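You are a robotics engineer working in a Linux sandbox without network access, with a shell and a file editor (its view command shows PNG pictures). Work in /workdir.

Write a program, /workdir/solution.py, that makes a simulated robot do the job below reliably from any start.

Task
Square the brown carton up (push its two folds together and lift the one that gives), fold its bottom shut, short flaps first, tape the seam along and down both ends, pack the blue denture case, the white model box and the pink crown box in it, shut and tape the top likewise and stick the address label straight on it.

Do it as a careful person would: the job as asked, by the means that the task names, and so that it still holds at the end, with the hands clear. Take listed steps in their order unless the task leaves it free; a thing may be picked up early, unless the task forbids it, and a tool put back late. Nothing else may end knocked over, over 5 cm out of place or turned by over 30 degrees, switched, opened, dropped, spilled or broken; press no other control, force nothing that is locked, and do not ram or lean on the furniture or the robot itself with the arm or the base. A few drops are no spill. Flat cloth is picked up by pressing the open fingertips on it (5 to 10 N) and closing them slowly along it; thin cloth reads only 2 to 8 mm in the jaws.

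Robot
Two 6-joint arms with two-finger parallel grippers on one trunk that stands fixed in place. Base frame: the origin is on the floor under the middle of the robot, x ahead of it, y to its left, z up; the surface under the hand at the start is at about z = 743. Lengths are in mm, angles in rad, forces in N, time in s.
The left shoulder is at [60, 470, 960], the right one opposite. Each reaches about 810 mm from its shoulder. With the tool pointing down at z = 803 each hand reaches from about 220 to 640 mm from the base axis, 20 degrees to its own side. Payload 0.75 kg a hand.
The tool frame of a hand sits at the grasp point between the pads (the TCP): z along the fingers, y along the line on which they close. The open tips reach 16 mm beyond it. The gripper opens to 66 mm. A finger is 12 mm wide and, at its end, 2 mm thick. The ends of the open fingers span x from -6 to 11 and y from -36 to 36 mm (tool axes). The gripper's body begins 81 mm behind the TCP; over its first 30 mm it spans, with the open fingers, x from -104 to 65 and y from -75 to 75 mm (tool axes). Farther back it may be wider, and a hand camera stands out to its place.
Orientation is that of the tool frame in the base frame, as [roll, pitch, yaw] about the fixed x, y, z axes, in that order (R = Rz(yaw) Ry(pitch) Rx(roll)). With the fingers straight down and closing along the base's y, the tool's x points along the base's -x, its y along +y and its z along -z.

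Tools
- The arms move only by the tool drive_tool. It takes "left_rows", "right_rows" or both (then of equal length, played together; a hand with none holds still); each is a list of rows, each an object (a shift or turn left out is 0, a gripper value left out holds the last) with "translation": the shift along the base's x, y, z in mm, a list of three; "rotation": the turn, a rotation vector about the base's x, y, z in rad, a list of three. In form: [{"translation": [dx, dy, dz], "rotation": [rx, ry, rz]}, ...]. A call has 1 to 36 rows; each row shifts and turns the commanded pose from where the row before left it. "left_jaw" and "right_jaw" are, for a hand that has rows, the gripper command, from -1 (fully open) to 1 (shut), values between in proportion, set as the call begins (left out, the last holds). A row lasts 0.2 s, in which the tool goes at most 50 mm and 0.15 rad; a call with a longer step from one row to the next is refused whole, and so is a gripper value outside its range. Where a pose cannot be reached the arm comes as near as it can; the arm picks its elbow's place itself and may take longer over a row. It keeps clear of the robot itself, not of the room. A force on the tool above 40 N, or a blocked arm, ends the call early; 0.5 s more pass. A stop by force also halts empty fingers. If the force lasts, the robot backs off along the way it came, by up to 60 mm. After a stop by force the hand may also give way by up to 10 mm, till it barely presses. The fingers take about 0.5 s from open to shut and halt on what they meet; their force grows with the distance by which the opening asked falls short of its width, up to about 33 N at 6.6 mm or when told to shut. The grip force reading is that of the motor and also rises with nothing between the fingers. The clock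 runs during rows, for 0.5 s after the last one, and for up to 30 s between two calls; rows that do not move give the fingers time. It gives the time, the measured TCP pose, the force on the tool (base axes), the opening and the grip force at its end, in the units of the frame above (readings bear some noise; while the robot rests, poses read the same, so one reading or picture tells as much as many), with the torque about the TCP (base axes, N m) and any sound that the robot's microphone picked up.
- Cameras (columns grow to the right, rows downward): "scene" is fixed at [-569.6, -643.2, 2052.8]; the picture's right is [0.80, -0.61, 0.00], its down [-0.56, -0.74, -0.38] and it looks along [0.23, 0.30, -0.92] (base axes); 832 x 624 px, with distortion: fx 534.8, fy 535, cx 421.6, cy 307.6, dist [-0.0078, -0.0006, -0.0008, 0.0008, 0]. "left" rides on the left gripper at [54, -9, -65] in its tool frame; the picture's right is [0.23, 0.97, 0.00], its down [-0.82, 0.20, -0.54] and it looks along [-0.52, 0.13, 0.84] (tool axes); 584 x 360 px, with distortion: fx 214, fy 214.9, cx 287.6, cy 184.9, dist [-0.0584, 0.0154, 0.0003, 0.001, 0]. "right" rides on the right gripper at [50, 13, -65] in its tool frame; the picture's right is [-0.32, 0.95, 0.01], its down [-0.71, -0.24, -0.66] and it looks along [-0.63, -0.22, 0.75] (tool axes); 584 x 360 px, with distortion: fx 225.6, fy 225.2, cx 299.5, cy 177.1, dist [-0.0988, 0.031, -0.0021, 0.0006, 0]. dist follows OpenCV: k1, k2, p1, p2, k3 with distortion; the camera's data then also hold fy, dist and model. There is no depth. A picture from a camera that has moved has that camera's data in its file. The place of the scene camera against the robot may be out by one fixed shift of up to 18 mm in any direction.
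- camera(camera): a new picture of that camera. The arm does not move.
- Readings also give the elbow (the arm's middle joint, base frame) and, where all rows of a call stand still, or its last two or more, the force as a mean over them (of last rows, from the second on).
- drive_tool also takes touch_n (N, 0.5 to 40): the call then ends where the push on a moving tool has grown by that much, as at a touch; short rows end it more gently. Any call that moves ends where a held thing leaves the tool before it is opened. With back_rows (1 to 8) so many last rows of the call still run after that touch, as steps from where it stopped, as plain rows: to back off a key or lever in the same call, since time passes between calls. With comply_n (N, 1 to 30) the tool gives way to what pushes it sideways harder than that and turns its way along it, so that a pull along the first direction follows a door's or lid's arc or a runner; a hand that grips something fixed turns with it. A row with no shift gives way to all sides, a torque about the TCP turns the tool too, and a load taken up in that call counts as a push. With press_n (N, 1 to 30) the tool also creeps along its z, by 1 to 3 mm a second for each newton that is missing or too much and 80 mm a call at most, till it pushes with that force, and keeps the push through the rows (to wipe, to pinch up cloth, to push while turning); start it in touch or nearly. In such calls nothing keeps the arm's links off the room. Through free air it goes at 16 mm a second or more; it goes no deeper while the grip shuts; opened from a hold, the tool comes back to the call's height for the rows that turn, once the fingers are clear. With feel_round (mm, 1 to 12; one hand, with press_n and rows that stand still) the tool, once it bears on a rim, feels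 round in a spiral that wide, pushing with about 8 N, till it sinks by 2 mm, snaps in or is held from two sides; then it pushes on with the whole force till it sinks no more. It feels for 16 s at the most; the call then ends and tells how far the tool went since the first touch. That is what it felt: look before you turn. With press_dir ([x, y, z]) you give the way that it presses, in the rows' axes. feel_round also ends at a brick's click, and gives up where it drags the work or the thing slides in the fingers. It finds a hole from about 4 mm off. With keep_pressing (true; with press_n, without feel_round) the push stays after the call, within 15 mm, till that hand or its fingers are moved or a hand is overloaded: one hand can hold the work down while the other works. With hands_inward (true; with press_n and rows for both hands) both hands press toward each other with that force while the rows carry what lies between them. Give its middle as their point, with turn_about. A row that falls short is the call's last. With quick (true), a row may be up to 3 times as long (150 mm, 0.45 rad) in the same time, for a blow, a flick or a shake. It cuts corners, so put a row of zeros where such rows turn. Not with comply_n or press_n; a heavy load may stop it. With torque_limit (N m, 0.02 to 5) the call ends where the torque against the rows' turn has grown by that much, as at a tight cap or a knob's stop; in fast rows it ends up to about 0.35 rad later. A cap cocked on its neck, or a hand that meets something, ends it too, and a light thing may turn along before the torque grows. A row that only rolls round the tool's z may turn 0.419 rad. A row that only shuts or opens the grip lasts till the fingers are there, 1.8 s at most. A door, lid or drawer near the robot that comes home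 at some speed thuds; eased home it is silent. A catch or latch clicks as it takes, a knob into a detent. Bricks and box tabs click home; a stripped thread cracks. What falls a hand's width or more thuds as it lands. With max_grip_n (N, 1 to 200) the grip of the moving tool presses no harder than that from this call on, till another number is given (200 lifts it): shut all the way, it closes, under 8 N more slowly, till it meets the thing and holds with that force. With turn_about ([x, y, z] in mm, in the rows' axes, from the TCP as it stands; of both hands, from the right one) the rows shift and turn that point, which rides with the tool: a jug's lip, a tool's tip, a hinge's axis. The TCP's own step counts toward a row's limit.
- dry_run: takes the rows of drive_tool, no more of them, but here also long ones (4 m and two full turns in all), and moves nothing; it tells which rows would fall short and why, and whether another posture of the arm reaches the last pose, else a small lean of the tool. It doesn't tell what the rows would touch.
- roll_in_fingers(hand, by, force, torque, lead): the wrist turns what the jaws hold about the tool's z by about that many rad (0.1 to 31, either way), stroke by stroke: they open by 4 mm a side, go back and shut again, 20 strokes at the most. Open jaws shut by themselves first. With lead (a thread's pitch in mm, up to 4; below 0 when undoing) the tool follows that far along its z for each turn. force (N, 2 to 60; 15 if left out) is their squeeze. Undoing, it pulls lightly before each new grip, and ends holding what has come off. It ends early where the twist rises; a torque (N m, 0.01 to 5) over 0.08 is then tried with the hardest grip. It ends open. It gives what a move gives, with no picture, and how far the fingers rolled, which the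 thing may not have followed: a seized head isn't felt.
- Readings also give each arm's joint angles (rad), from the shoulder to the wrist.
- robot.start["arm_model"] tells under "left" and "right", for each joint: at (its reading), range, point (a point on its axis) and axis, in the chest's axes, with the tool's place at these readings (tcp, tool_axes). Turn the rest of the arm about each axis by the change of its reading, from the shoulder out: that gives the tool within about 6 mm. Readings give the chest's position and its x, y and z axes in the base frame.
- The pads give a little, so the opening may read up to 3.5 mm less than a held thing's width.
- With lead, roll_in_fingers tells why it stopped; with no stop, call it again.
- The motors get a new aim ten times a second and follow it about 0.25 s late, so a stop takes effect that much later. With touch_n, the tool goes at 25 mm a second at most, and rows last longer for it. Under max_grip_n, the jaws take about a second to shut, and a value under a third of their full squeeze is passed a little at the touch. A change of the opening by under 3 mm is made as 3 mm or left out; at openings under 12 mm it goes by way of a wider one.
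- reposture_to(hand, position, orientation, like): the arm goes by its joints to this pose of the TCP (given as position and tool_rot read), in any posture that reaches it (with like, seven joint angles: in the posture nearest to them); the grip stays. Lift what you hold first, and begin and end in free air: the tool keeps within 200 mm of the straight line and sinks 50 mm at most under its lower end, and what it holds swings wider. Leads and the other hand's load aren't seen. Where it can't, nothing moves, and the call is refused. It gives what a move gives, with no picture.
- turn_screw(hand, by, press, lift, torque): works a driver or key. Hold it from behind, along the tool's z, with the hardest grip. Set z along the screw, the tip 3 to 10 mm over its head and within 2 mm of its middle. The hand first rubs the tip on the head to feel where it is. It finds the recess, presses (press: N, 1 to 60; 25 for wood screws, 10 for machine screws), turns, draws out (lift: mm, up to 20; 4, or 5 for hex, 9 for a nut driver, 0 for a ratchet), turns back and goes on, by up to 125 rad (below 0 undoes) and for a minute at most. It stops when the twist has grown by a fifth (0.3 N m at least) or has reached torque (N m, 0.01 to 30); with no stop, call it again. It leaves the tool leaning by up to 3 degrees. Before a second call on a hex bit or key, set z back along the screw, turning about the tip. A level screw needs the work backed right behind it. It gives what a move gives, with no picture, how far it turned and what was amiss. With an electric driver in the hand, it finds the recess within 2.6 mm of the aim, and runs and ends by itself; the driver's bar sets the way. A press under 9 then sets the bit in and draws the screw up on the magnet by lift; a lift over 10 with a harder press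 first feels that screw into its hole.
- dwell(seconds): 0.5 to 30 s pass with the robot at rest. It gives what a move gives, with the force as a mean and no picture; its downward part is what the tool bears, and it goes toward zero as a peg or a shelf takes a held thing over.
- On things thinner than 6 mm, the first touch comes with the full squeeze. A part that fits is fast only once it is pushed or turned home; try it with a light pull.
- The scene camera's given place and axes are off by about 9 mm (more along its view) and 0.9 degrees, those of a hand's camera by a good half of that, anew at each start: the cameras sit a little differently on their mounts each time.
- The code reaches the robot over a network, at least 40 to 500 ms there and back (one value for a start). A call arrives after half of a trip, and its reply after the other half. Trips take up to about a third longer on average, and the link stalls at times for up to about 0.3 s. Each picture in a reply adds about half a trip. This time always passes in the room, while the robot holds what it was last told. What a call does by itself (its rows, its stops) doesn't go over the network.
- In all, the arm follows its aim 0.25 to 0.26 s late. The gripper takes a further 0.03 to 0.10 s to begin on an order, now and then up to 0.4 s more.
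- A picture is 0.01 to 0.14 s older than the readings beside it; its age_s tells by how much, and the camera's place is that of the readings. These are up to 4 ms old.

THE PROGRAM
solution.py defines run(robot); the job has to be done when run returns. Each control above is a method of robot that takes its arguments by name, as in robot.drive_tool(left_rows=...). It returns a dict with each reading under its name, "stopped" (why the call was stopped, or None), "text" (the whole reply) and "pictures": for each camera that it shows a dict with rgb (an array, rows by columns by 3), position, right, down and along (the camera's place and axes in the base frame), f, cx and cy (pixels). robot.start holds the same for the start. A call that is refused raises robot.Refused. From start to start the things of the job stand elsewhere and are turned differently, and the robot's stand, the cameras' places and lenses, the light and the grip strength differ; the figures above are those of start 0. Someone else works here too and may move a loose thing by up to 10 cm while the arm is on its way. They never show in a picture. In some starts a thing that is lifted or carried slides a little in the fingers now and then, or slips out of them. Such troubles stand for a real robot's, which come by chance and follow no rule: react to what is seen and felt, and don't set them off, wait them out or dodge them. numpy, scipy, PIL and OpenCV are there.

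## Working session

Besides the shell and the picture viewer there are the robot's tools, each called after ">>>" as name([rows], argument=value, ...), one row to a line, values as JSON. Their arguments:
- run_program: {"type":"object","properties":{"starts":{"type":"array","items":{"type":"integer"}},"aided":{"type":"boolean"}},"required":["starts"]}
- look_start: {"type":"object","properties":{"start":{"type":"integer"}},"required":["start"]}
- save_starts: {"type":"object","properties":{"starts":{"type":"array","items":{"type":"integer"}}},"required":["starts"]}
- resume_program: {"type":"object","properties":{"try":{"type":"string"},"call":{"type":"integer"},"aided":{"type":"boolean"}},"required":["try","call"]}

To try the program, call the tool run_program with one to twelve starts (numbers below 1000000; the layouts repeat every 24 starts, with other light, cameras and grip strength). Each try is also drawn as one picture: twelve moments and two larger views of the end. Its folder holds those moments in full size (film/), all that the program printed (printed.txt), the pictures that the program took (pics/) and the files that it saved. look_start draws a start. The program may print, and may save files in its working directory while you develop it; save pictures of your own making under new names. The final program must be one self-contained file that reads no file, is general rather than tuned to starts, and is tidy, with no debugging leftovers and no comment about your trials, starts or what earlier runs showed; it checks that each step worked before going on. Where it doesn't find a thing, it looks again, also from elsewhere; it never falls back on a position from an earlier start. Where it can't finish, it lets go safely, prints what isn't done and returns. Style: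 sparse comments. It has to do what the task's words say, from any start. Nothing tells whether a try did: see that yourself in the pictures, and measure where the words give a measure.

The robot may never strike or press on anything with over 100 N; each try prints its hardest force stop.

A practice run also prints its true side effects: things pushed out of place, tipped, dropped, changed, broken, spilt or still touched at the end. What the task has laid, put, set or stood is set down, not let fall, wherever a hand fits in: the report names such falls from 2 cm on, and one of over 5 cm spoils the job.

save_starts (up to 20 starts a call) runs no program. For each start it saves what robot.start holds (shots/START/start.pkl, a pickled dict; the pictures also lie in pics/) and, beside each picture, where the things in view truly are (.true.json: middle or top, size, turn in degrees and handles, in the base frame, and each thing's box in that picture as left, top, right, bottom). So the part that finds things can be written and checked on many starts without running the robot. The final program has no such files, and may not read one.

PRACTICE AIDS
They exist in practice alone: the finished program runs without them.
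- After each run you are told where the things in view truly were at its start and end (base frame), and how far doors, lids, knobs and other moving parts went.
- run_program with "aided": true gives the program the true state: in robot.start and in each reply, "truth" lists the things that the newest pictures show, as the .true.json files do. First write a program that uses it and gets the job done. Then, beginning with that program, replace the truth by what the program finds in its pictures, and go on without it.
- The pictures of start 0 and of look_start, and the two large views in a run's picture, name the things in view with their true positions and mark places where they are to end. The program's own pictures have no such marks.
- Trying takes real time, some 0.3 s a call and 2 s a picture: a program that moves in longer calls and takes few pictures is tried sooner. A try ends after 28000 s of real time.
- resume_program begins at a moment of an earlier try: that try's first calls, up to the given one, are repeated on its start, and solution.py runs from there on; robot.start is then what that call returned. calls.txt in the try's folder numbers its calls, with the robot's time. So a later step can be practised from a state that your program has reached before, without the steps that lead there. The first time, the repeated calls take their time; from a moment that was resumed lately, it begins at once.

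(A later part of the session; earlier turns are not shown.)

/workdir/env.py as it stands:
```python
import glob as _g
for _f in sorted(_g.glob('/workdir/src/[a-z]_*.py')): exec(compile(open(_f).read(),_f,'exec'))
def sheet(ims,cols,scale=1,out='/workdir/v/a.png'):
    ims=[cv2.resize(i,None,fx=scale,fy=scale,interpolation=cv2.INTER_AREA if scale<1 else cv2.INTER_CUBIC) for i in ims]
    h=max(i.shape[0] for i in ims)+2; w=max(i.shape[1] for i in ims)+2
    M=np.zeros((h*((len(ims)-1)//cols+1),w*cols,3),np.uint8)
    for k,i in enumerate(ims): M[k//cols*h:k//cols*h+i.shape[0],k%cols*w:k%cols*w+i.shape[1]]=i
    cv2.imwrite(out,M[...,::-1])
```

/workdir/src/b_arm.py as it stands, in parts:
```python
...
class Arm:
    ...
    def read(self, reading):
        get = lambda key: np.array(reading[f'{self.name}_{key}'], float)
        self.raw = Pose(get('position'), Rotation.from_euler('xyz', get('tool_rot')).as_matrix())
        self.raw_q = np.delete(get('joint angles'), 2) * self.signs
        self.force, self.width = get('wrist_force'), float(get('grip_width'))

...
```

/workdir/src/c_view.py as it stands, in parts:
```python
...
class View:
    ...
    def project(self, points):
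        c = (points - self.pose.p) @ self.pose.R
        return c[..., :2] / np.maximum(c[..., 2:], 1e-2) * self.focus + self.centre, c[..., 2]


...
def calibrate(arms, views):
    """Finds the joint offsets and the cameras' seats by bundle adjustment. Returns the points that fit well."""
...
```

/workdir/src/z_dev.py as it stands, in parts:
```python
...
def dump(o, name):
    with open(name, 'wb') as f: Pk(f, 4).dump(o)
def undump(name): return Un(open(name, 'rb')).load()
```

View /workdir/v/a.png

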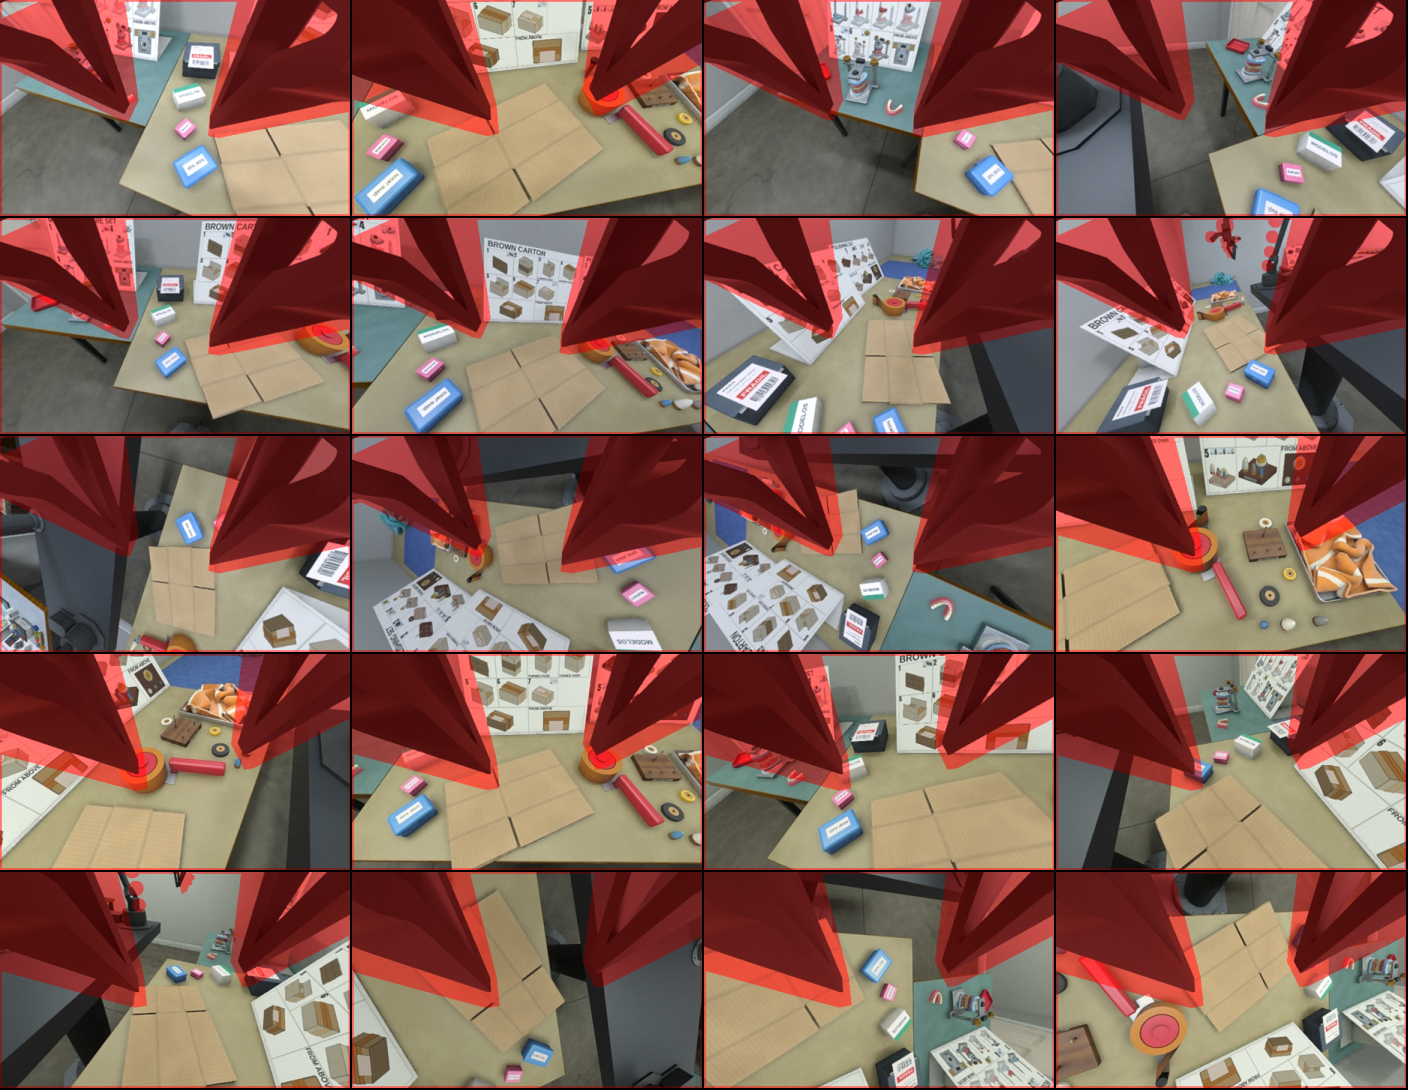

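>>> run_program(starts=[0,1,2,5,7,9,10,14,17,20], aided=true)

```text
start 0: the program ran to its end; ended at 113 s after 62 calls; force stops 0; side effects: none; picture: runs/063_start0/film.png
truly, at the start (base frame, mm): brown carton middle [358.0, -178.0, 745.0], turned -73.0 degrees; blue denture case middle [456.0, 15.0, 762.0], turned -166.0 degrees; brown carton inside top [320.0, -190.0, 817.0], turned -73.0 degrees; white model box middle [444.0, 138.0, 767.0], turned 128.0 degrees; pink crown box middle [596.0, -65.0, 756.0], turned -136.0 degrees; address label middle [598.0, 67.0, 819.0], turned -82.0 degrees; brown carton back wall middle [400.0, -312.0, 754.0], turned to 178.0 degrees (shut 90.0, open 0.0); brown carton back top flap middle [477.0, -288.0, 754.0], turned to 0.0 degrees (shut 90.0, open 0.0); brown carton back bottom flap middle [322.0, -336.0, 754.0], turned to 0.0 degrees (shut 90.0, open 0.0); new pink lower denture middle [413.0, 259.0, 753.0], turned -132.0 degrees; brown carton front top flap middle [436.0, -154.0, 745.0], turned to 0.0 degrees (shut 90.0, open 0.0); brown carton left top flap middle [423.0, -126.0, 751.0], turned to 0.0 degrees (shut 90.0, open 0.0); brown carton left wall middle [349.0, -149.0, 751.0], turned to 2.0 degrees (shut 90.0, open 0.0); red tape gun middle [528.0, -452.0, 772.0], turned 18.0 degrees; brown carton front bottom flap middle [281.0, -202.0, 745.0], turned to 0.0 degrees (shut 90.0, open 0.0); brown carton left bottom flap middle [275.0, -172.0, 751.0], turned to 0.0 degrees (shut 90.0, open 0.0)
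truly, at the end (base frame, mm): blue denture case middle [456.0, 15.0, 762.0], turned -166.0 degrees; brown carton inside top [320.0, -190.0, 817.0], turned -73.0 degrees; white model box middle [444.0, 138.0, 767.0], turned 128.0 degrees; pink crown box middle [596.0, -65.0, 756.0], turned -136.0 degrees; address label middle [598.0, 67.0, 819.0], turned -82.0 degrees; blue upper cast middle [443.0, 429.0, 836.0], turned -91.0 degrees; brass thumb nut middle [498.0, 478.0, 859.0], turned -91.0 degrees; articulator top plate middle [465.0, 429.0, 854.0], turned -91.0 degrees; pink upper denture middle [438.0, 429.0, 811.0], turned -91.0 degrees; brass thumb nut middle [497.0, 379.0, 859.0], turned -91.0 degrees; brown carton back bottom flap middle [322.0, -336.0, 754.0], turned to 0.0 degrees (shut 90.0, open 0.0); brown carton back wall middle [400.0, -312.0, 754.0], turned to 178.0 degrees (shut 90.0, open 0.0); cracked brown lower denture middle [438.0, 429.0, 792.0], turned -91.0 degrees; brown carton front bottom flap middle [281.0, -202.0, 745.0], turned to 0.0 degrees (shut 90.0, open 0.0); brown carton left bottom flap middle [275.0, -172.0, 751.0], turned to 0.0 degrees (shut 90.0, open 0.0); brown carton left wall middle [349.0, -149.0, 751.0], turned to 2.0 degrees (shut 90.0, open 0.0)
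truly, parts that move: brown carton back wall turns from 90 (shut) to 0 (open) degrees: 178 at the start, 178 to 178 on the way, 178 at the end; brown carton back top flap turns from 90 (shut) to 0 (open) degrees: 0 at the start, 0 to 0 on the way, 0 at the end; brown carton back bottom flap turns from 90 (shut) to 0 (open) degrees: 0 at the start, 0 to 0 on the way, 0 at the end; brown carton front top flap turns from 90 (shut) to 0 (open) degrees: 0 at the start, 0 to 0 on the way, 0 at the end; brown carton left top flap turns from 90 (shut) to 0 (open) degrees: 0 at the start, 0 to 0 on the way, 0 at the end; brown carton left wall turns from 90 (shut) to 0 (open) degrees: 2 at the start, 2 to 2 on the way, 2 at the end; brown carton front bottom flap turns from 90 (shut) to 0 (open) degrees: 0 at the start, 0 to 0 on the way, 0 at the end; brown carton left bottom flap turns from 90 (shut) to 0 (open) degrees: 0 at the start, 0 to 0 on the way, 0 at the end
316 cpu 7.6 calls 62 [-0.32, -0.15, 0.17, 0.17, -0.05, -1.31] [-1.11, -0.48, 0.64, 2.71, 0.51, 4.37]

start 1: the program ran to its end; ended at 108 s after 62 calls; force stops 0; side effects: none; picture: runs/063_start1/film.png
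truly, at the start (base frame, mm): brown carton middle [405.0, -149.0, 746.0], turned -49.0 degrees; blue denture case middle [324.0, 67.0, 764.0], turned -82.0 degrees; brown carton inside top [375.0, -175.0, 818.0], turned -49.0 degrees; white model box middle [480.0, 21.0, 767.0], turned 13.0 degrees; pink crown box middle [402.0, 121.0, 756.0], turned 167.0 degrees; address label middle [619.0, 74.0, 819.0], turned -82.0 degrees; brown carton left bottom flap middle [327.0, -177.0, 752.0], turned to 0.0 degrees (shut 90.0, open 0.0); brown carton left wall middle [386.0, -126.0, 752.0], turned to 2.0 degrees (shut 90.0, open 0.0); brown carton front bottom flap middle [344.0, -202.0, 746.0], turned to 0.0 degrees (shut 90.0, open 0.0); brown carton left top flap middle [444.0, -75.0, 752.0], turned to 0.0 degrees (shut 90.0, open 0.0); brown carton front top flap middle [467.0, -96.0, 746.0], turned to 0.0 degrees (shut 90.0, open 0.0); brown carton back bottom flap middle [435.0, -308.0, 755.0], turned to 0.0 degrees (shut 90.0, open 0.0); brown carton back wall middle [497.0, -255.0, 755.0], turned to 178.0 degrees (shut 90.0, open 0.0); brown carton back top flap middle [558.0, -201.0, 755.0], turned to 0.0 degrees (shut 90.0, open 0.0); new pink lower denture middle [442.0, 279.0, 755.0], turned -87.0 degrees; brass thumb nut middle [463.0, 362.0, 867.0], turned -122.0 degrees
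truly, at the end (base frame, mm): blue denture case middle [324.0, 67.0, 764.0], turned -82.0 degrees; brown carton inside top [375.0, -175.0, 818.0], turned -49.0 degrees; white model box middle [480.0, 21.0, 767.0], turned 13.0 degrees; pink crown box middle [402.0, 121.0, 756.0], turned 167.0 degrees; address label middle [619.0, 74.0, 819.0], turned -82.0 degrees; blue upper cast middle [442.0, 438.0, 843.0], turned -122.0 degrees; brass thumb nut middle [463.0, 362.0, 867.0], turned -122.0 degrees; articulator top plate middle [461.0, 425.0, 863.0], turned -122.0 degrees; pink upper denture middle [436.0, 440.0, 816.0], turned -122.0 degrees; brass thumb nut middle [518.0, 452.0, 867.0], turned -122.0 degrees; cracked brown lower denture middle [436.0, 440.0, 796.0], turned -122.0 degrees; brown carton left bottom flap middle [327.0, -177.0, 752.0], turned to 0.0 degrees (shut 90.0, open 0.0); brown carton front bottom flap middle [344.0, -202.0, 746.0], turned to 0.0 degrees (shut 90.0, open 0.0); brown carton back bottom flap middle [435.0, -308.0, 755.0], turned to 0.0 degrees (shut 90.0, open 0.0); brown carton left wall middle [386.0, -126.0, 752.0], turned to 2.0 degrees (shut 90.0, open 0.0); brown carton back wall middle [497.0, -255.0, 755.0], turned to 178.0 degrees (shut 90.0, open 0.0)
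truly, parts that move: brown carton left bottom flap turns from 90 (shut) to 0 (open) degrees: 0 at the start, 0 to 0 on the way, 0 at the end; brown carton left wall turns from 90 (shut) to 0 (open) degrees: 2 at the start, 2 to 2 on the way, 2 at the end; brown carton front bottom flap turns from 90 (shut) to 0 (open) degrees: 0 at the start, 0 to 0 on the way, 0 at the end; brown carton left top flap turns from 90 (shut) to 0 (open) degrees: 0 at the start, 0 to 0 on the way, 0 at the end; brown carton front top flap turns from 90 (shut) to 0 (open) degrees: 0 at the start, 0 to 0 on the way, 0 at the end; brown carton back bottom flap turns from 90 (shut) to 0 (open) degrees: 0 at the start, 0 to 0 on the way, 0 at the end; brown carton back wall turns from 90 (shut) to 0 (open) degrees: 178 at the start, 178 to 178 on the way, 178 at the end; brown carton back top flap turns from 90 (shut) to 0 (open) degrees: 0 at the start, 0 to 0 on the way, 0 at the end
273 cpu 9.0 calls 62 [0.3, -0.13, -0.58, -1.54, -0.59, -2.26] [0.4, -0.06, -0.35, -1.75, -0.15, -3.12]

start 2: the program ran to its end; ended at 134 s after 62 calls; force stops 0; side effects: none; picture: runs/063_start2/film.png
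truly, at the start (base frame, mm): blue denture case middle [333.0, 179.0, 753.0], turned -154.0 degrees; brown carton inside top [355.0, 6.0, 806.0], turned -68.0 degrees; white model box middle [402.0, 317.0, 754.0], turned 158.0 degrees; pink crown box middle [442.0, 241.0, 744.0], turned 8.0 degrees; address label middle [517.0, 247.0, 807.0], turned -84.0 degrees; brass thumb nut middle [447.0, 530.0, 849.0], turned -109.0 degrees; articulator top plate middle [431.0, 588.0, 844.0], turned -109.0 degrees; new pink lower denture middle [398.0, 425.0, 742.0], turned -61.0 degrees; blue upper cast middle [411.0, 596.0, 826.0], turned -109.0 degrees; brass thumb nut middle [479.0, 625.0, 849.0], turned -109.0 degrees; pink upper denture middle [406.0, 597.0, 800.0], turned -109.0 degrees; cracked brown lower denture middle [406.0, 597.0, 782.0], turned -109.0 degrees; articulator frame middle [422.0, 592.0, 793.0], turned -109.0 degrees; label feeder middle [543.0, 250.0, 770.0], turned -84.0 degrees; brown carton left bottom flap middle [309.0, 19.0, 740.0], turned to 0.0 degrees (shut 90.0, open 0.0); brown carton front bottom flap middle [317.0, -10.0, 734.0], turned to 0.0 degrees (shut 90.0, open 0.0)
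truly, at the end (base frame, mm): brown carton middle [392.0, 21.0, 734.0], turned -68.0 degrees; blue denture case middle [333.0, 179.0, 753.0], turned -154.0 degrees; brown carton inside top [355.0, 6.0, 806.0], turned -68.0 degrees; white model box middle [402.0, 317.0, 754.0], turned 158.0 degrees; pink crown box middle [442.0, 241.0, 744.0], turned 8.0 degrees; address label middle [517.0, 247.0, 807.0], turned -84.0 degrees; brass thumb nut middle [447.0, 530.0, 849.0], turned -109.0 degrees; articulator top plate middle [431.0, 588.0, 844.0], turned -109.0 degrees; blue upper cast middle [411.0, 596.0, 826.0], turned -109.0 degrees; pink upper denture middle [406.0, 597.0, 800.0], turned -109.0 degrees; brass thumb nut middle [479.0, 625.0, 849.0], turned -109.0 degrees; cracked brown lower denture middle [406.0, 597.0, 782.0], turned -109.0 degrees; brown carton right bottom flap middle [385.0, -166.0, 736.0], turned to -0.0 degrees (shut 90.0, open 0.0); blue felt cone middle [401.0, -398.0, 748.0], turned 97.0 degrees; brown carton back bottom flap middle [370.0, -139.0, 743.0], turned to 0.0 degrees (shut 90.0, open 0.0); new pink lower denture middle [398.0, 425.0, 742.0], turned -61.0 degrees
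truly, parts that move: brown carton left bottom flap turns from 90 (shut) to 0 (open) degrees: 0 at the start, 0 to 0 on the way, 0 at the end; brown carton front bottom flap turns from 90 (shut) to 0 (open) degrees: 0 at the start, 0 to 0 on the way, 0 at the end; brown carton left wall turns from 90 (shut) to 0 (open) degrees: 2 at the start, 2 to 2 on the way, 2 at the end; brown carton left top flap turns from 90 (shut) to 0 (open) degrees: 0 at the start, 0 to 0 on the way, 0 at the end; brown carton front top flap turns from 90 (shut) to 0 (open) degrees: 0 at the start, 0 to 0 on the way, 0 at the end; brown carton back bottom flap turns from 90 (shut) to 0 (open) degrees: 0 at the start, 0 to 0 on the way, 0 at the end; brown carton back wall turns from 90 (shut) to 0 (open) degrees: 178 at the start, 178 to 178 on the way, 178 at the end; brown carton right bottom flap turns from 90 (shut) to 0 (open) degrees: -0 at the start, -0 to -0 on the way, -0 at the end
388 cpu 7.0 calls 62 [1.07, -0.39, 0.69, -1.77, -1.33, -2.91] [-1.51, -0.18, 0.02, 4.93, -1.15, -3.29]

start 5: the program ran to its end; ended at 106 s after 62 calls; force stops 0; side effects: none; picture: runs/063_start5/film.png
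truly, at the start (base frame, mm): brown carton middle [443.0, -34.0, 748.0], turned -87.0 degrees; blue denture case middle [515.0, 136.0, 766.0], turned -106.0 degrees; brown carton inside top [403.0, -36.0, 819.0], turned -87.0 degrees; white model box middle [394.0, 172.0, 771.0], turned -88.0 degrees; pink crown box middle [593.0, 104.0, 759.0], turned -155.0 degrees; address label middle [688.0, 146.0, 821.0], turned -74.0 degrees; new pink lower denture middle [555.0, 370.0, 756.0], turned -56.0 degrees; brown carton left wall middle [441.0, -4.0, 754.0], turned to 2.0 degrees (shut 90.0, open 0.0); brown carton left bottom flap middle [364.0, -8.0, 754.0], turned to 0.0 degrees (shut 90.0, open 0.0); brown carton left top flap middle [519.0, 0.0, 754.0], turned to 0.0 degrees (shut 90.0, open 0.0); brass thumb nut middle [630.0, 479.0, 860.0], turned -104.0 degrees; brown carton front bottom flap middle [362.0, -38.0, 748.0], turned to 0.0 degrees (shut 90.0, open 0.0); brown carton back bottom flap middle [369.0, -178.0, 757.0], turned to 0.0 degrees (shut 90.0, open 0.0); label feeder middle [713.0, 153.0, 783.0], turned -74.0 degrees; brown carton front top flap middle [524.0, -30.0, 748.0], turned to 0.0 degrees (shut 90.0, open 0.0); brown carton right bottom flap middle [374.0, -207.0, 750.0], turned to -0.0 degrees (shut 90.0, open 0.0)
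truly, at the end (base frame, mm): brown carton middle [443.0, -34.0, 748.0], turned -87.0 degrees; blue denture case middle [515.0, 136.0, 766.0], turned -106.0 degrees; brown carton inside top [403.0, -36.0, 819.0], turned -87.0 degrees; white model box middle [394.0, 172.0, 771.0], turned -88.0 degrees; pink crown box middle [593.0, 104.0, 759.0], turned -155.0 degrees; address label middle [688.0, 146.0, 821.0], turned -74.0 degrees; brown carton back bottom flap middle [369.0, -178.0, 757.0], turned to 0.0 degrees (shut 90.0, open 0.0); brown carton right bottom flap middle [374.0, -207.0, 750.0], turned to -0.0 degrees (shut 90.0, open 0.0); brown carton back wall middle [450.0, -174.0, 757.0], turned to 178.0 degrees (shut 90.0, open 0.0); brown carton back top flap middle [531.0, -170.0, 757.0], turned to 0.0 degrees (shut 90.0, open 0.0); blue felt cone middle [457.0, -442.0, 762.0], turned 84.0 degrees; brown carton front bottom flap middle [362.0, -38.0, 748.0], turned to 0.0 degrees (shut 90.0, open 0.0); blue upper cast middle [590.0, 540.0, 838.0], turned -104.0 degrees; red tape gun middle [566.0, -338.0, 775.0], turned 15.0 degrees; pink upper denture middle [584.0, 541.0, 812.0], turned -104.0 degrees; brass thumb nut middle [630.0, 479.0, 860.0], turned -104.0 degrees
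truly, parts that move: brown carton left wall turns from 90 (shut) to 0 (open) degrees: 2 at the start, 2 to 2 on the way, 2 at the end; brown carton left bottom flap turns from 90 (shut) to 0 (open) degrees: 0 at the start, 0 to 0 on the way, 0 at the end; brown carton left top flap turns from 90 (shut) to 0 (open) degrees: 0 at the start, 0 to 0 on the way, 0 at the end; brown carton front bottom flap turns from 90 (shut) to 0 (open) degrees: 0 at the start, 0 to 0 on the way, 0 at the end; brown carton back bottom flap turns from 90 (shut) to 0 (open) degrees: 0 at the start, 0 to 0 on the way, 0 at the end; brown carton front top flap turns from 90 (shut) to 0 (open) degrees: 0 at the start, 0 to 0 on the way, 0 at the end; brown carton right bottom flap turns from 90 (shut) to 0 (open) degrees: -0 at the start, -0 to -0 on the way, -0 at the end; brown carton back wall turns from 90 (shut) to 0 (open) degrees: 178 at the start, 178 to 178 on the way, 178 at the end
231 cpu 4.8 calls 62 [0.45, -0.69, 0.37, -1.6, -0.56, 2.86] [-0.21, -0.16, -0.49, 0.07, 1.12, -1.27]

start 7: the program ran to its end; ended at 117 s after 62 calls; force stops 0; side effects: none; picture: runs/063_start7/film.png
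truly, at the start (base frame, mm): brown carton middle [402.0, -115.0, 735.0], turned -105.0 degrees; blue denture case middle [335.0, 83.0, 753.0], turned 64.0 degrees; brown carton inside top [364.0, -105.0, 806.0], turned -105.0 degrees; white model box middle [427.0, 72.0, 755.0], turned -81.0 degrees; pink crown box middle [499.0, 15.0, 745.0], turned 44.0 degrees; address label middle [605.0, 56.0, 808.0], turned -91.0 degrees; brown carton back bottom flap middle [286.0, -229.0, 743.0], turned to 0.0 degrees (shut 90.0, open 0.0); brown carton front bottom flap middle [324.0, -94.0, 735.0], turned to 0.0 degrees (shut 90.0, open 0.0); brown carton back wall middle [365.0, -250.0, 743.0], turned to 178.0 degrees (shut 90.0, open 0.0); brown carton left bottom flap middle [335.0, -66.0, 741.0], turned to 0.0 degrees (shut 90.0, open 0.0); brown carton left wall middle [410.0, -86.0, 741.0], turned to 2.0 degrees (shut 90.0, open 0.0); brown carton back top flap middle [443.0, -272.0, 743.0], turned to 0.0 degrees (shut 90.0, open 0.0); brown carton front top flap middle [480.0, -137.0, 735.0], turned to 0.0 degrees (shut 90.0, open 0.0); brown carton left top flap middle [485.0, -107.0, 741.0], turned to 0.0 degrees (shut 90.0, open 0.0); red tape gun middle [354.0, -439.0, 762.0], turned -27.0 degrees; blue felt cone middle [219.0, -461.0, 749.0], turned 78.0 degrees
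truly, at the end (base frame, mm): brown carton middle [402.0, -115.0, 735.0], turned -105.0 degrees; blue denture case middle [335.0, 83.0, 753.0], turned 64.0 degrees; brown carton inside top [364.0, -105.0, 806.0], turned -105.0 degrees; white model box middle [427.0, 72.0, 755.0], turned -81.0 degrees; pink crown box middle [499.0, 15.0, 745.0], turned 44.0 degrees; address label middle [605.0, 56.0, 808.0], turned -91.0 degrees; brown carton back wall middle [365.0, -250.0, 743.0], turned to 178.0 degrees (shut 90.0, open 0.0); brown carton back bottom flap middle [286.0, -229.0, 743.0], turned to 0.0 degrees (shut 90.0, open 0.0); brown carton back top flap middle [443.0, -272.0, 743.0], turned to 0.0 degrees (shut 90.0, open 0.0); red tape gun middle [354.0, -439.0, 762.0], turned -27.0 degrees; brown carton front bottom flap middle [324.0, -94.0, 735.0], turned to 0.0 degrees (shut 90.0, open 0.0); brown carton left wall middle [410.0, -86.0, 741.0], turned to 2.0 degrees (shut 90.0, open 0.0); brown carton left bottom flap middle [335.0, -66.0, 741.0], turned to 0.0 degrees (shut 90.0, open 0.0); brown carton front top flap middle [480.0, -137.0, 735.0], turned to 0.0 degrees (shut 90.0, open 0.0); brown carton left top flap middle [485.0, -107.0, 741.0], turned to 0.0 degrees (shut 90.0, open 0.0); blue felt cone middle [219.0, -461.0, 749.0], turned 78.0 degrees
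truly, parts that move: brown carton back bottom flap turns from 90 (shut) to 0 (open) degrees: 0 at the start, 0 to 0 on the way, 0 at the end; brown carton front bottom flap turns from 90 (shut) to 0 (open) degrees: 0 at the start, 0 to 0 on the way, 0 at the end; brown carton back wall turns from 90 (shut) to 0 (open) degrees: 178 at the start, 178 to 178 on the way, 178 at the end; brown carton left bottom flap turns from 90 (shut) to 0 (open) degrees: 0 at the start, 0 to 0 on the way, 0 at the end; brown carton left wall turns from 90 (shut) to 0 (open) degrees: 2 at the start, 2 to 2 on the way, 2 at the end; brown carton back top flap turns from 90 (shut) to 0 (open) degrees: 0 at the start, 0 to 0 on the way, 0 at the end; brown carton front top flap turns from 90 (shut) to 0 (open) degrees: 0 at the start, 0 to 0 on the way, 0 at the end; brown carton left top flap turns from 90 (shut) to 0 (open) degrees: 0 at the start, 0 to 0 on the way, 0 at the end
254 cpu 6.3 calls 62 [0.17, -0.14, 0.07, 0.75, 0.06, -0.05] [-0.21, -0.05, -0.41, 1.73, -0.87, -2.11]

start 9: the program ran to its end; ended at 109 s after 62 calls; force stops 0; side effects: none; picture: runs/063_start9/film.png
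truly, at the start (base frame, mm): brown carton middle [402.0, -114.0, 751.0], turned -24.0 degrees; blue denture case middle [553.0, 39.0, 770.0], turned -166.0 degrees; brown carton inside top [386.0, -150.0, 823.0], turned -24.0 degrees; white model box middle [387.0, 162.0, 773.0], turned 4.0 degrees; pink crown box middle [563.0, 177.0, 762.0], turned 41.0 degrees; address label middle [669.0, 135.0, 825.0], turned -97.0 degrees; brown carton left top flap middle [406.0, -31.0, 758.0], turned to 0.0 degrees (shut 90.0, open 0.0); brown carton front top flap middle [435.0, -40.0, 751.0], turned to 0.0 degrees (shut 90.0, open 0.0); brown carton left bottom flap middle [343.0, -173.0, 758.0], turned to 0.0 degrees (shut 90.0, open 0.0); brown carton left wall middle [374.0, -102.0, 758.0], turned to 2.0 degrees (shut 90.0, open 0.0); brown carton front bottom flap middle [369.0, -189.0, 751.0], turned to 0.0 degrees (shut 90.0, open 0.0); new pink lower denture middle [565.0, 329.0, 759.0], turned -122.0 degrees; brown carton back top flap middle [563.0, -97.0, 760.0], turned to 0.0 degrees (shut 90.0, open 0.0); brown carton back bottom flap middle [496.0, -246.0, 760.0], turned to 0.0 degrees (shut 90.0, open 0.0); brown carton back wall middle [529.0, -171.0, 760.0], turned to 178.0 degrees (shut 90.0, open 0.0); brass thumb nut middle [599.0, 418.0, 863.0], turned -157.0 degrees
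truly, at the end (base frame, mm): blue denture case middle [553.0, 39.0, 770.0], turned -166.0 degrees; brown carton inside top [386.0, -150.0, 823.0], turned -24.0 degrees; white model box middle [387.0, 162.0, 773.0], turned 4.0 degrees; pink crown box middle [563.0, 177.0, 762.0], turned 41.0 degrees; address label middle [669.0, 135.0, 825.0], turned -97.0 degrees; brown carton left bottom flap middle [343.0, -173.0, 758.0], turned to 0.0 degrees (shut 90.0, open 0.0); brown carton front bottom flap middle [369.0, -189.0, 751.0], turned to 0.0 degrees (shut 90.0, open 0.0); brown carton back bottom flap middle [496.0, -246.0, 760.0], turned to 0.0 degrees (shut 90.0, open 0.0); brown carton left wall middle [374.0, -102.0, 758.0], turned to 2.0 degrees (shut 90.0, open 0.0); red tape gun middle [497.0, -382.0, 779.0], turned 25.0 degrees; brown carton back wall middle [529.0, -171.0, 760.0], turned to 178.0 degrees (shut 90.0, open 0.0); brass thumb nut middle [599.0, 418.0, 863.0], turned -157.0 degrees; brown carton left top flap middle [406.0, -31.0, 758.0], turned to 0.0 degrees (shut 90.0, open 0.0); brown carton front top flap middle [435.0, -40.0, 751.0], turned to 0.0 degrees (shut 90.0, open 0.0); blue felt cone middle [304.0, -529.0, 767.0], turned 99.0 degrees; blue upper cast middle [623.0, 486.0, 841.0], turned -157.0 degrees
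truly, parts that move: brown carton left top flap turns from 90 (shut) to 0 (open) degrees: 0 at the start, 0 to 0 on the way, 0 at the end; brown carton front top flap turns from 90 (shut) to 0 (open) degrees: 0 at the start, 0 to 0 on the way, 0 at the end; brown carton left bottom flap turns from 90 (shut) to 0 (open) degrees: 0 at the start, 0 to 0 on the way, 0 at the end; brown carton left wall turns from 90 (shut) to 0 (open) degrees: 2 at the start, 2 to 2 on the way, 2 at the end; brown carton front bottom flap turns from 90 (shut) to 0 (open) degrees: 0 at the start, 0 to 0 on the way, 0 at the end; brown carton back top flap turns from 90 (shut) to 0 (open) degrees: 0 at the start, 0 to 0 on the way, 0 at the end; brown carton back bottom flap turns from 90 (shut) to 0 (open) degrees: 0 at the start, 0 to 0 on the way, 0 at the end; brown carton back wall turns from 90 (shut) to 0 (open) degrees: 178 at the start, 178 to 178 on the way, 178 at the end
334 cpu 6.5 calls 62 [-0.06, 0.45, -0.09, 1.55, 0.83, 0.36] [0.8, 0.44, -0.26, -1.11, -0.96, 0.98]

start 10: the program ran to its end; ended at 111 s after 62 calls; force stops 0; side effects: none; picture: runs/063_start10/film.png
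truly, at the start (base frame, mm): brown carton middle [435.0, 3.0, 732.0], turned -58.0 degrees; blue denture case middle [470.0, 315.0, 748.0], turned 81.0 degrees; brown carton inside top [401.0, -18.0, 804.0], turned -58.0 degrees; white model box middle [346.0, 183.0, 752.0], turned 146.0 degrees; pink crown box middle [483.0, 221.0, 742.0], turned 80.0 degrees; address label middle [595.0, 197.0, 805.0], turned -59.0 degrees; brass thumb nut middle [484.0, 576.0, 852.0], turned -63.0 degrees; new pink lower denture middle [409.0, 446.0, 740.0], turned -110.0 degrees; articulator top plate middle [429.0, 607.0, 848.0], turned -63.0 degrees; blue upper cast middle [409.0, 597.0, 828.0], turned -63.0 degrees; pink upper denture middle [404.0, 594.0, 801.0], turned -63.0 degrees; brown carton left bottom flap middle [353.0, -12.0, 738.0], turned to 0.0 degrees (shut 90.0, open 0.0); brown carton front bottom flap middle [366.0, -40.0, 732.0], turned to 0.0 degrees (shut 90.0, open 0.0); cracked brown lower denture middle [404.0, 594.0, 782.0], turned -63.0 degrees; label feeder middle [618.0, 211.0, 768.0], turned -59.0 degrees; brass thumb nut middle [436.0, 669.0, 852.0], turned -63.0 degrees
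truly, at the end (base frame, mm): brown carton middle [435.0, 3.0, 732.0], turned -58.0 degrees; blue denture case middle [470.0, 315.0, 748.0], turned 81.0 degrees; brown carton inside top [401.0, -18.0, 804.0], turned -58.0 degrees; white model box middle [346.0, 183.0, 752.0], turned 146.0 degrees; pink crown box middle [483.0, 221.0, 742.0], turned 80.0 degrees; address label middle [595.0, 197.0, 805.0], turned -59.0 degrees; blue upper cast middle [409.0, 597.0, 828.0], turned -63.0 degrees; brass thumb nut middle [484.0, 576.0, 852.0], turned -63.0 degrees; articulator top plate middle [429.0, 607.0, 848.0], turned -63.0 degrees; pink upper denture middle [404.0, 594.0, 801.0], turned -63.0 degrees; brass thumb nut middle [436.0, 669.0, 852.0], turned -63.0 degrees; cracked brown lower denture middle [404.0, 594.0, 782.0], turned -63.0 degrees; brown carton back bottom flap middle [439.0, -158.0, 741.0], turned to 0.0 degrees (shut 90.0, open 0.0); new pink lower denture middle [409.0, 446.0, 740.0], turned -110.0 degrees; blue felt cone middle [385.0, -443.0, 747.0], turned 122.0 degrees; articulator frame middle [420.0, 602.0, 793.0], turned -63.0 degrees
truly, parts that move: brown carton left bottom flap turns from 90 (shut) to 0 (open) degrees: 0 at the start, 0 to 0 on the way, 0 at the end; brown carton front bottom flap turns from 90 (shut) to 0 (open) degrees: 0 at the start, 0 to 0 on the way, 0 at the end; brown carton left wall turns from 90 (shut) to 0 (open) degrees: 2 at the start, 2 to 2 on the way, 2 at the end; brown carton left top flap turns from 90 (shut) to 0 (open) degrees: 0 at the start, 0 to 0 on the way, 0 at the end; brown carton front top flap turns from 90 (shut) to 0 (open) degrees: 0 at the start, 0 to 0 on the way, 0 at the end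; brown carton back bottom flap turns from 90 (shut) to 0 (open) degrees: 0 at the start, 0 to 0 on the way, 0 at the end; brown carton back wall turns from 90 (shut) to 0 (open) degrees: 178 at the start, 178 to 178 on the way, 178 at the end; brown carton right wall turns from 90 (shut) to 0 (open) degrees: 2 at the start, 2 to 2 on the way, 2 at the end
303 cpu 6.5 calls 62 [-0.62, -0.67, 0.48, -0.77, -4.54, -1.5] [-2.41, -0.17, -0.41, 4.11, 1.55, 0.7]

start 14: the program ran to its end; ended at 103 s after 62 calls; force stops 0; side effects: none; picture: runs/063_start14/film.png
truly, at the start (base frame, mm): brown carton middle [375.0, -83.0, 739.0], turned -71.0 degrees; blue denture case middle [284.0, 166.0, 756.0], turned -71.0 degrees; brown carton inside top [337.0, -97.0, 811.0], turned -71.0 degrees; white model box middle [403.0, 158.0, 760.0], turned 54.0 degrees; pink crown box middle [381.0, 52.0, 750.0], turned -152.0 degrees; address label middle [513.0, 159.0, 813.0], turned -86.0 degrees; label feeder middle [538.0, 161.0, 775.0], turned -86.0 degrees; brown carton left bottom flap middle [292.0, -81.0, 745.0], turned to 0.0 degrees (shut 90.0, open 0.0); brown carton front bottom flap middle [298.0, -110.0, 739.0], turned to 0.0 degrees (shut 90.0, open 0.0); brown carton back bottom flap middle [344.0, -242.0, 748.0], turned to 0.0 degrees (shut 90.0, open 0.0); brown carton left wall middle [365.0, -55.0, 745.0], turned to 2.0 degrees (shut 90.0, open 0.0); brown carton left top flap middle [438.0, -29.0, 745.0], turned to 0.0 degrees (shut 90.0, open 0.0); brown carton back wall middle [421.0, -215.0, 748.0], turned to 178.0 degrees (shut 90.0, open 0.0); brown carton right bottom flap middle [358.0, -270.0, 742.0], turned to -0.0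 degrees (shut 90.0, open 0.0); brown carton right wall middle [431.0, -244.0, 742.0], turned to 2.0 degrees (shut 90.0, open 0.0); brown carton front top flap middle [451.0, -57.0, 739.0], turned to 0.0 degrees (shut 90.0, open 0.0)
truly, at the end (base frame, mm): brown carton middle [375.0, -83.0, 739.0], turned -71.0 degrees; blue denture case middle [284.0, 166.0, 756.0], turned -71.0 degrees; brown carton inside top [337.0, -97.0, 811.0], turned -71.0 degrees; white model box middle [403.0, 158.0, 760.0], turned 54.0 degrees; pink crown box middle [381.0, 52.0, 750.0], turned -152.0 degrees; address label middle [513.0, 159.0, 813.0], turned -86.0 degrees; blue upper cast middle [407.0, 515.0, 829.0], turned -59.0 degrees; brass thumb nut middle [429.0, 584.0, 851.0], turned -59.0 degrees; articulator top plate middle [426.0, 525.0, 847.0], turned -59.0 degrees; brass thumb nut middle [479.0, 500.0, 851.0], turned -59.0 degrees; pink upper denture middle [403.0, 512.0, 804.0], turned -59.0 degrees; cracked brown lower denture middle [403.0, 512.0, 786.0], turned -59.0 degrees; brown carton back bottom flap middle [344.0, -242.0, 748.0], turned to 0.0 degrees (shut 90.0, open 0.0); brown carton right bottom flap middle [358.0, -270.0, 742.0], turned to -0.0 degrees (shut 90.0, open 0.0); brown carton back wall middle [421.0, -215.0, 748.0], turned to 178.0 degrees (shut 90.0, open 0.0); brown carton right wall middle [431.0, -244.0, 742.0], turned to 2.0 degrees (shut 90.0, open 0.0)
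truly, parts that move: brown carton left bottom flap turns from 90 (shut) to 0 (open) degrees: 0 at the start, 0 to 0 on the way, 0 at the end; brown carton front bottom flap turns from 90 (shut) to 0 (open) degrees: 0 at the start, 0 to 0 on the way, 0 at the end; brown carton back bottom flap turns from 90 (shut) to 0 (open) degrees: 0 at the start, 0 to 0 on the way, 0 at the end; brown carton left wall turns from 90 (shut) to 0 (open) degrees: 2 at the start, 2 to 2 on the way, 2 at the end; brown carton left top flap turns from 90 (shut) to 0 (open) degrees: 0 at the start, 0 to 0 on the way, 0 at the end; brown carton back wall turns from 90 (shut) to 0 (open) degrees: 178 at the start, 178 to 178 on the way, 178 at the end; brown carton right bottom flap turns from 90 (shut) to 0 (open) degrees: -0 at the start, -0 to -0 on the way, -0 at the end; brown carton right wall turns from 90 (shut) to 0 (open) degrees: 2 at the start, 2 to 2 on the way, 2 at the end
387 cpu 6.9 calls 62 [-0.78, -0.1, -0.73, 1.29, -1.49, 0.68] [0.68, 0.04, -0.44, -3.86, 0.55, -0.47]

start 17: the program ran to its end; ended at 121 s after 62 calls; force stops 0; side effects: none; picture: runs/063_start17/film.png
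truly, at the start (base frame, mm): brown carton middle [456.0, -133.0, 736.0], turned -96.0 degrees; blue denture case middle [456.0, 142.0, 754.0], turned 13.0 degrees; brown carton inside top [417.0, -129.0, 807.0], turned -96.0 degrees; white model box middle [323.0, 106.0, 757.0], turned 2.0 degrees; pink crown box middle [459.0, 41.0, 746.0], turned -126.0 degrees; address label middle [571.0, 59.0, 809.0], turned -74.0 degrees; brown carton back wall middle [441.0, -272.0, 744.0], turned to 178.0 degrees (shut 90.0, open 0.0); brown carton back top flap middle [522.0, -281.0, 744.0], turned to 0.0 degrees (shut 90.0, open 0.0); brown carton back bottom flap middle [360.0, -263.0, 744.0], turned to 0.0 degrees (shut 90.0, open 0.0); red tape gun middle [481.0, -434.0, 763.0], turned -36.0 degrees; brown carton front top flap middle [537.0, -141.0, 736.0], turned to 0.0 degrees (shut 90.0, open 0.0); brown carton left wall middle [459.0, -103.0, 742.0], turned to 2.0 degrees (shut 90.0, open 0.0); brown carton front bottom flap middle [375.0, -124.0, 736.0], turned to 0.0 degrees (shut 90.0, open 0.0); brown carton left top flap middle [536.0, -111.0, 742.0], turned to 0.0 degrees (shut 90.0, open 0.0); brown carton left bottom flap middle [382.0, -95.0, 742.0], turned to 0.0 degrees (shut 90.0, open 0.0); black brush wheel middle [388.0, -531.0, 740.0], turned 125.0 degrees
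truly, at the end (base frame, mm): brown carton middle [456.0, -133.0, 736.0], turned -96.0 degrees; blue denture case middle [456.0, 142.0, 754.0], turned 13.0 degrees; brown carton inside top [417.0, -129.0, 807.0], turned -96.0 degrees; white model box middle [323.0, 106.0, 757.0], turned 2.0 degrees; pink crown box middle [459.0, 41.0, 746.0], turned -126.0 degrees; address label middle [571.0, 59.0, 809.0], turned -74.0 degrees; brass thumb nut middle [507.0, 527.0, 849.0], turned -46.0 degrees; brown carton back bottom flap middle [360.0, -263.0, 744.0], turned to 0.0 degrees (shut 90.0, open 0.0); blue upper cast middle [502.0, 454.0, 827.0], turned -46.0 degrees; articulator top plate middle [518.0, 469.0, 845.0], turned -46.0 degrees; brown carton back wall middle [441.0, -272.0, 744.0], turned to 178.0 degrees (shut 90.0, open 0.0); pink upper denture middle [498.0, 450.0, 801.0], turned -46.0 degrees; cracked brown lower denture middle [498.0, 450.0, 783.0], turned -46.0 degrees; brown carton front bottom flap middle [375.0, -124.0, 736.0], turned to 0.0 degrees (shut 90.0, open 0.0); brass thumb nut middle [576.0, 456.0, 849.0], turned -46.0 degrees; brown carton left bottom flap middle [382.0, -95.0, 742.0], turned to 0.0 degrees (shut 90.0, open 0.0)
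truly, parts that move: brown carton back wall turns from 90 (shut) to 0 (open) degrees: 178 at the start, 178 to 178 on the way, 178 at the end; brown carton back top flap turns from 90 (shut) to 0 (open) degrees: 0 at the start, 0 to 0 on the way, 0 at the end; brown carton back bottom flap turns from 90 (shut) to 0 (open) degrees: 0 at the start, 0 to 0 on the way, 0 at the end; brown carton front top flap turns from 90 (shut) to 0 (open) degrees: 0 at the start, 0 to 0 on the way, 0 at the end; brown carton left wall turns from 90 (shut) to 0 (open) degrees: 2 at the start, 2 to 2 on the way, 2 at the end; brown carton front bottom flap turns from 90 (shut) to 0 (open) degrees: 0 at the start, 0 to 0 on the way, 0 at the end; brown carton left top flap turns from 90 (shut) to 0 (open) degrees: 0 at the start, 0 to 0 on the way, 0 at the end; brown carton left bottom flap turns from 90 (shut) to 0 (open) degrees: 0 at the start, 0 to 0 on the way, 0 at the end
265 cpu 6.2 calls 62 [-0.87, -0.0, -0.23, 1.13, -2.25, -2.42] [-0.56, -0.04, -0.2, 0.33, -0.17, 2.71]

start 20: the program ran to its end; ended at 103 s after 62 calls; force stops 0; side effects: none; picture: runs/063_start20/film.png
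truly, at the start (base frame, mm): brown carton middle [423.0, -114.0, 745.0], turned -76.0 degrees; blue denture case middle [400.0, 194.0, 763.0], turned -76.0 degrees; brown carton inside top [385.0, -123.0, 817.0], turned -76.0 degrees; white model box middle [302.0, 18.0, 768.0], turned -11.0 degrees; pink crown box middle [417.0, 38.0, 757.0], turned 2.0 degrees; address label middle [548.0, 149.0, 818.0], turned -76.0 degrees; brown carton left bottom flap middle [341.0, -103.0, 751.0], turned to 0.0 degrees (shut 90.0, open 0.0); brown carton front bottom flap middle [344.0, -133.0, 745.0], turned to 0.0 degrees (shut 90.0, open 0.0); brown carton left wall middle [416.0, -84.0, 751.0], turned to 2.0 degrees (shut 90.0, open 0.0); brown carton back bottom flap middle [378.0, -269.0, 754.0], turned to 0.0 degrees (shut 90.0, open 0.0); brown carton back wall middle [457.0, -249.0, 754.0], turned to 178.0 degrees (shut 90.0, open 0.0); brown carton left top flap middle [491.0, -66.0, 751.0], turned to 0.0 degrees (shut 90.0, open 0.0); brown carton right bottom flap middle [389.0, -297.0, 747.0], turned to -0.0 degrees (shut 90.0, open 0.0); brown carton front top flap middle [502.0, -94.0, 745.0], turned to 0.0 degrees (shut 90.0, open 0.0); new pink lower denture middle [356.0, 308.0, 753.0], turned -86.0 degrees; brown carton right wall middle [464.0, -279.0, 747.0], turned to 2.0 degrees (shut 90.0, open 0.0)
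truly, at the end (base frame, mm): brown carton middle [423.0, -114.0, 745.0], turned -76.0 degrees; blue denture case middle [400.0, 194.0, 763.0], turned -76.0 degrees; brown carton inside top [385.0, -123.0, 817.0], turned -76.0 degrees; white model box middle [302.0, 18.0, 768.0], turned -11.0 degrees; pink crown box middle [417.0, 38.0, 757.0], turned 2.0 degrees; address label middle [548.0, 149.0, 818.0], turned -76.0 degrees; articulator top plate middle [370.0, 459.0, 852.0], turned -67.0 degrees; blue upper cast middle [350.0, 452.0, 834.0], turned -67.0 degrees; brass thumb nut middle [418.0, 427.0, 856.0], turned -67.0 degrees; pink upper denture middle [345.0, 449.0, 809.0], turned -67.0 degrees; cracked brown lower denture middle [345.0, 449.0, 791.0], turned -67.0 degrees; brown carton back bottom flap middle [378.0, -269.0, 754.0], turned to 0.0 degrees (shut 90.0, open 0.0); articulator frame middle [361.0, 456.0, 802.0], turned -67.0 degrees; brown carton right bottom flap middle [389.0, -297.0, 747.0], turned to -0.0 degrees (shut 90.0, open 0.0); brown carton back wall middle [457.0, -249.0, 754.0], turned to 178.0 degrees (shut 90.0, open 0.0); brown carton right wall middle [464.0, -279.0, 747.0], turned to 2.0 degrees (shut 90.0, open 0.0)
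truly, parts that move: brown carton left bottom flap turns from 90 (shut) to 0 (open) degrees: 0 at the start, 0 to 0 on the way, 0 at the end; brown carton front bottom flap turns from 90 (shut) to 0 (open) degrees: 0 at the start, 0 to 0 on the way, 0 at the end; brown carton left wall turns from 90 (shut) to 0 (open) degrees: 2 at the start, 2 to 2 on the way, 2 at the end; brown carton back bottom flap turns from 90 (shut) to 0 (open) degrees: 0 at the start, 0 to 0 on the way, 0 at the end; brown carton back wall turns from 90 (shut) to 0 (open) degrees: 178 at the start, 178 to 178 on the way, 178 at the end; brown carton left top flap turns from 90 (shut) to 0 (open) degrees: 0 at the start, 0 to 0 on the way, 0 at the end; brown carton right bottom flap turns from 90 (shut) to 0 (open) degrees: -0 at the start, -0 to -0 on the way, -0 at the end; brown carton front top flap turns from 90 (shut) to 0 (open) degrees: 0 at the start, 0 to 0 on the way, 0 at the end
335 cpu 7.3 calls 62 [1.19, 0.22, -0.12, -2.8, 2.24, -2.59] [0.74, 0.2, 0.4, -1.23, -0.4, 0.86]
```

```bash
cd /workdir && mkdir -p data && cat > prep.py <<'E'
exec(open('env.py').read()); import glob
for f in sys.argv[1:]:
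    s=f.split('start')[1].split('/')[0]
    rig,views,T=undump(f); P=calibrate(rig.arms,views); dump((rig,views,T,P),f'data/s{s}.pkl')
E
export OMP_NUM_THREADS=1; ls runs/06[23]_*/views.pkl | xargs -P2 -n6 python3 prep.py; python3 - <<'E'
exec(open('env.py').read())
ims=[]
for s in [0,1,2,3,5,7,9,10,14,17,20]:
    rig,views,T,P=undump(f'data/s{s}.pkl'); z=T['brown carton']['centre'][2]+5
    G=np.stack(np.meshgrid(np.arange(800,150,-2.5),np.arange(420,-680,-2.5),[z],indexing='ij'),-1)[:,:,0]
    S=[]
    for v in views:
        px,d=v.project(G); px=px.astype(np.float32)
        c=cv2.remap(v.rgb,px,None,cv2.INTER_LINEAR).astype(float); c[cv2.remap(v.clear,px,None,cv2.INTER_NEAREST)==0]=np.nan; S.append(c)
    im=np.nan_to_num(np.nanmedian(S,0)).astype(np.uint8).copy()
    for p in P:
        if p[2]>z+90: cv2.circle(im,(int((420-p[1])/2.5),int((800-p[0])/2.5)),1,(255,0,0))
    cv2.putText(im,str(s),(5,20),0,.7,(255,255,0),2); ims.append(im)
sheet(ims,3)
E
```

```text
(no output)
```

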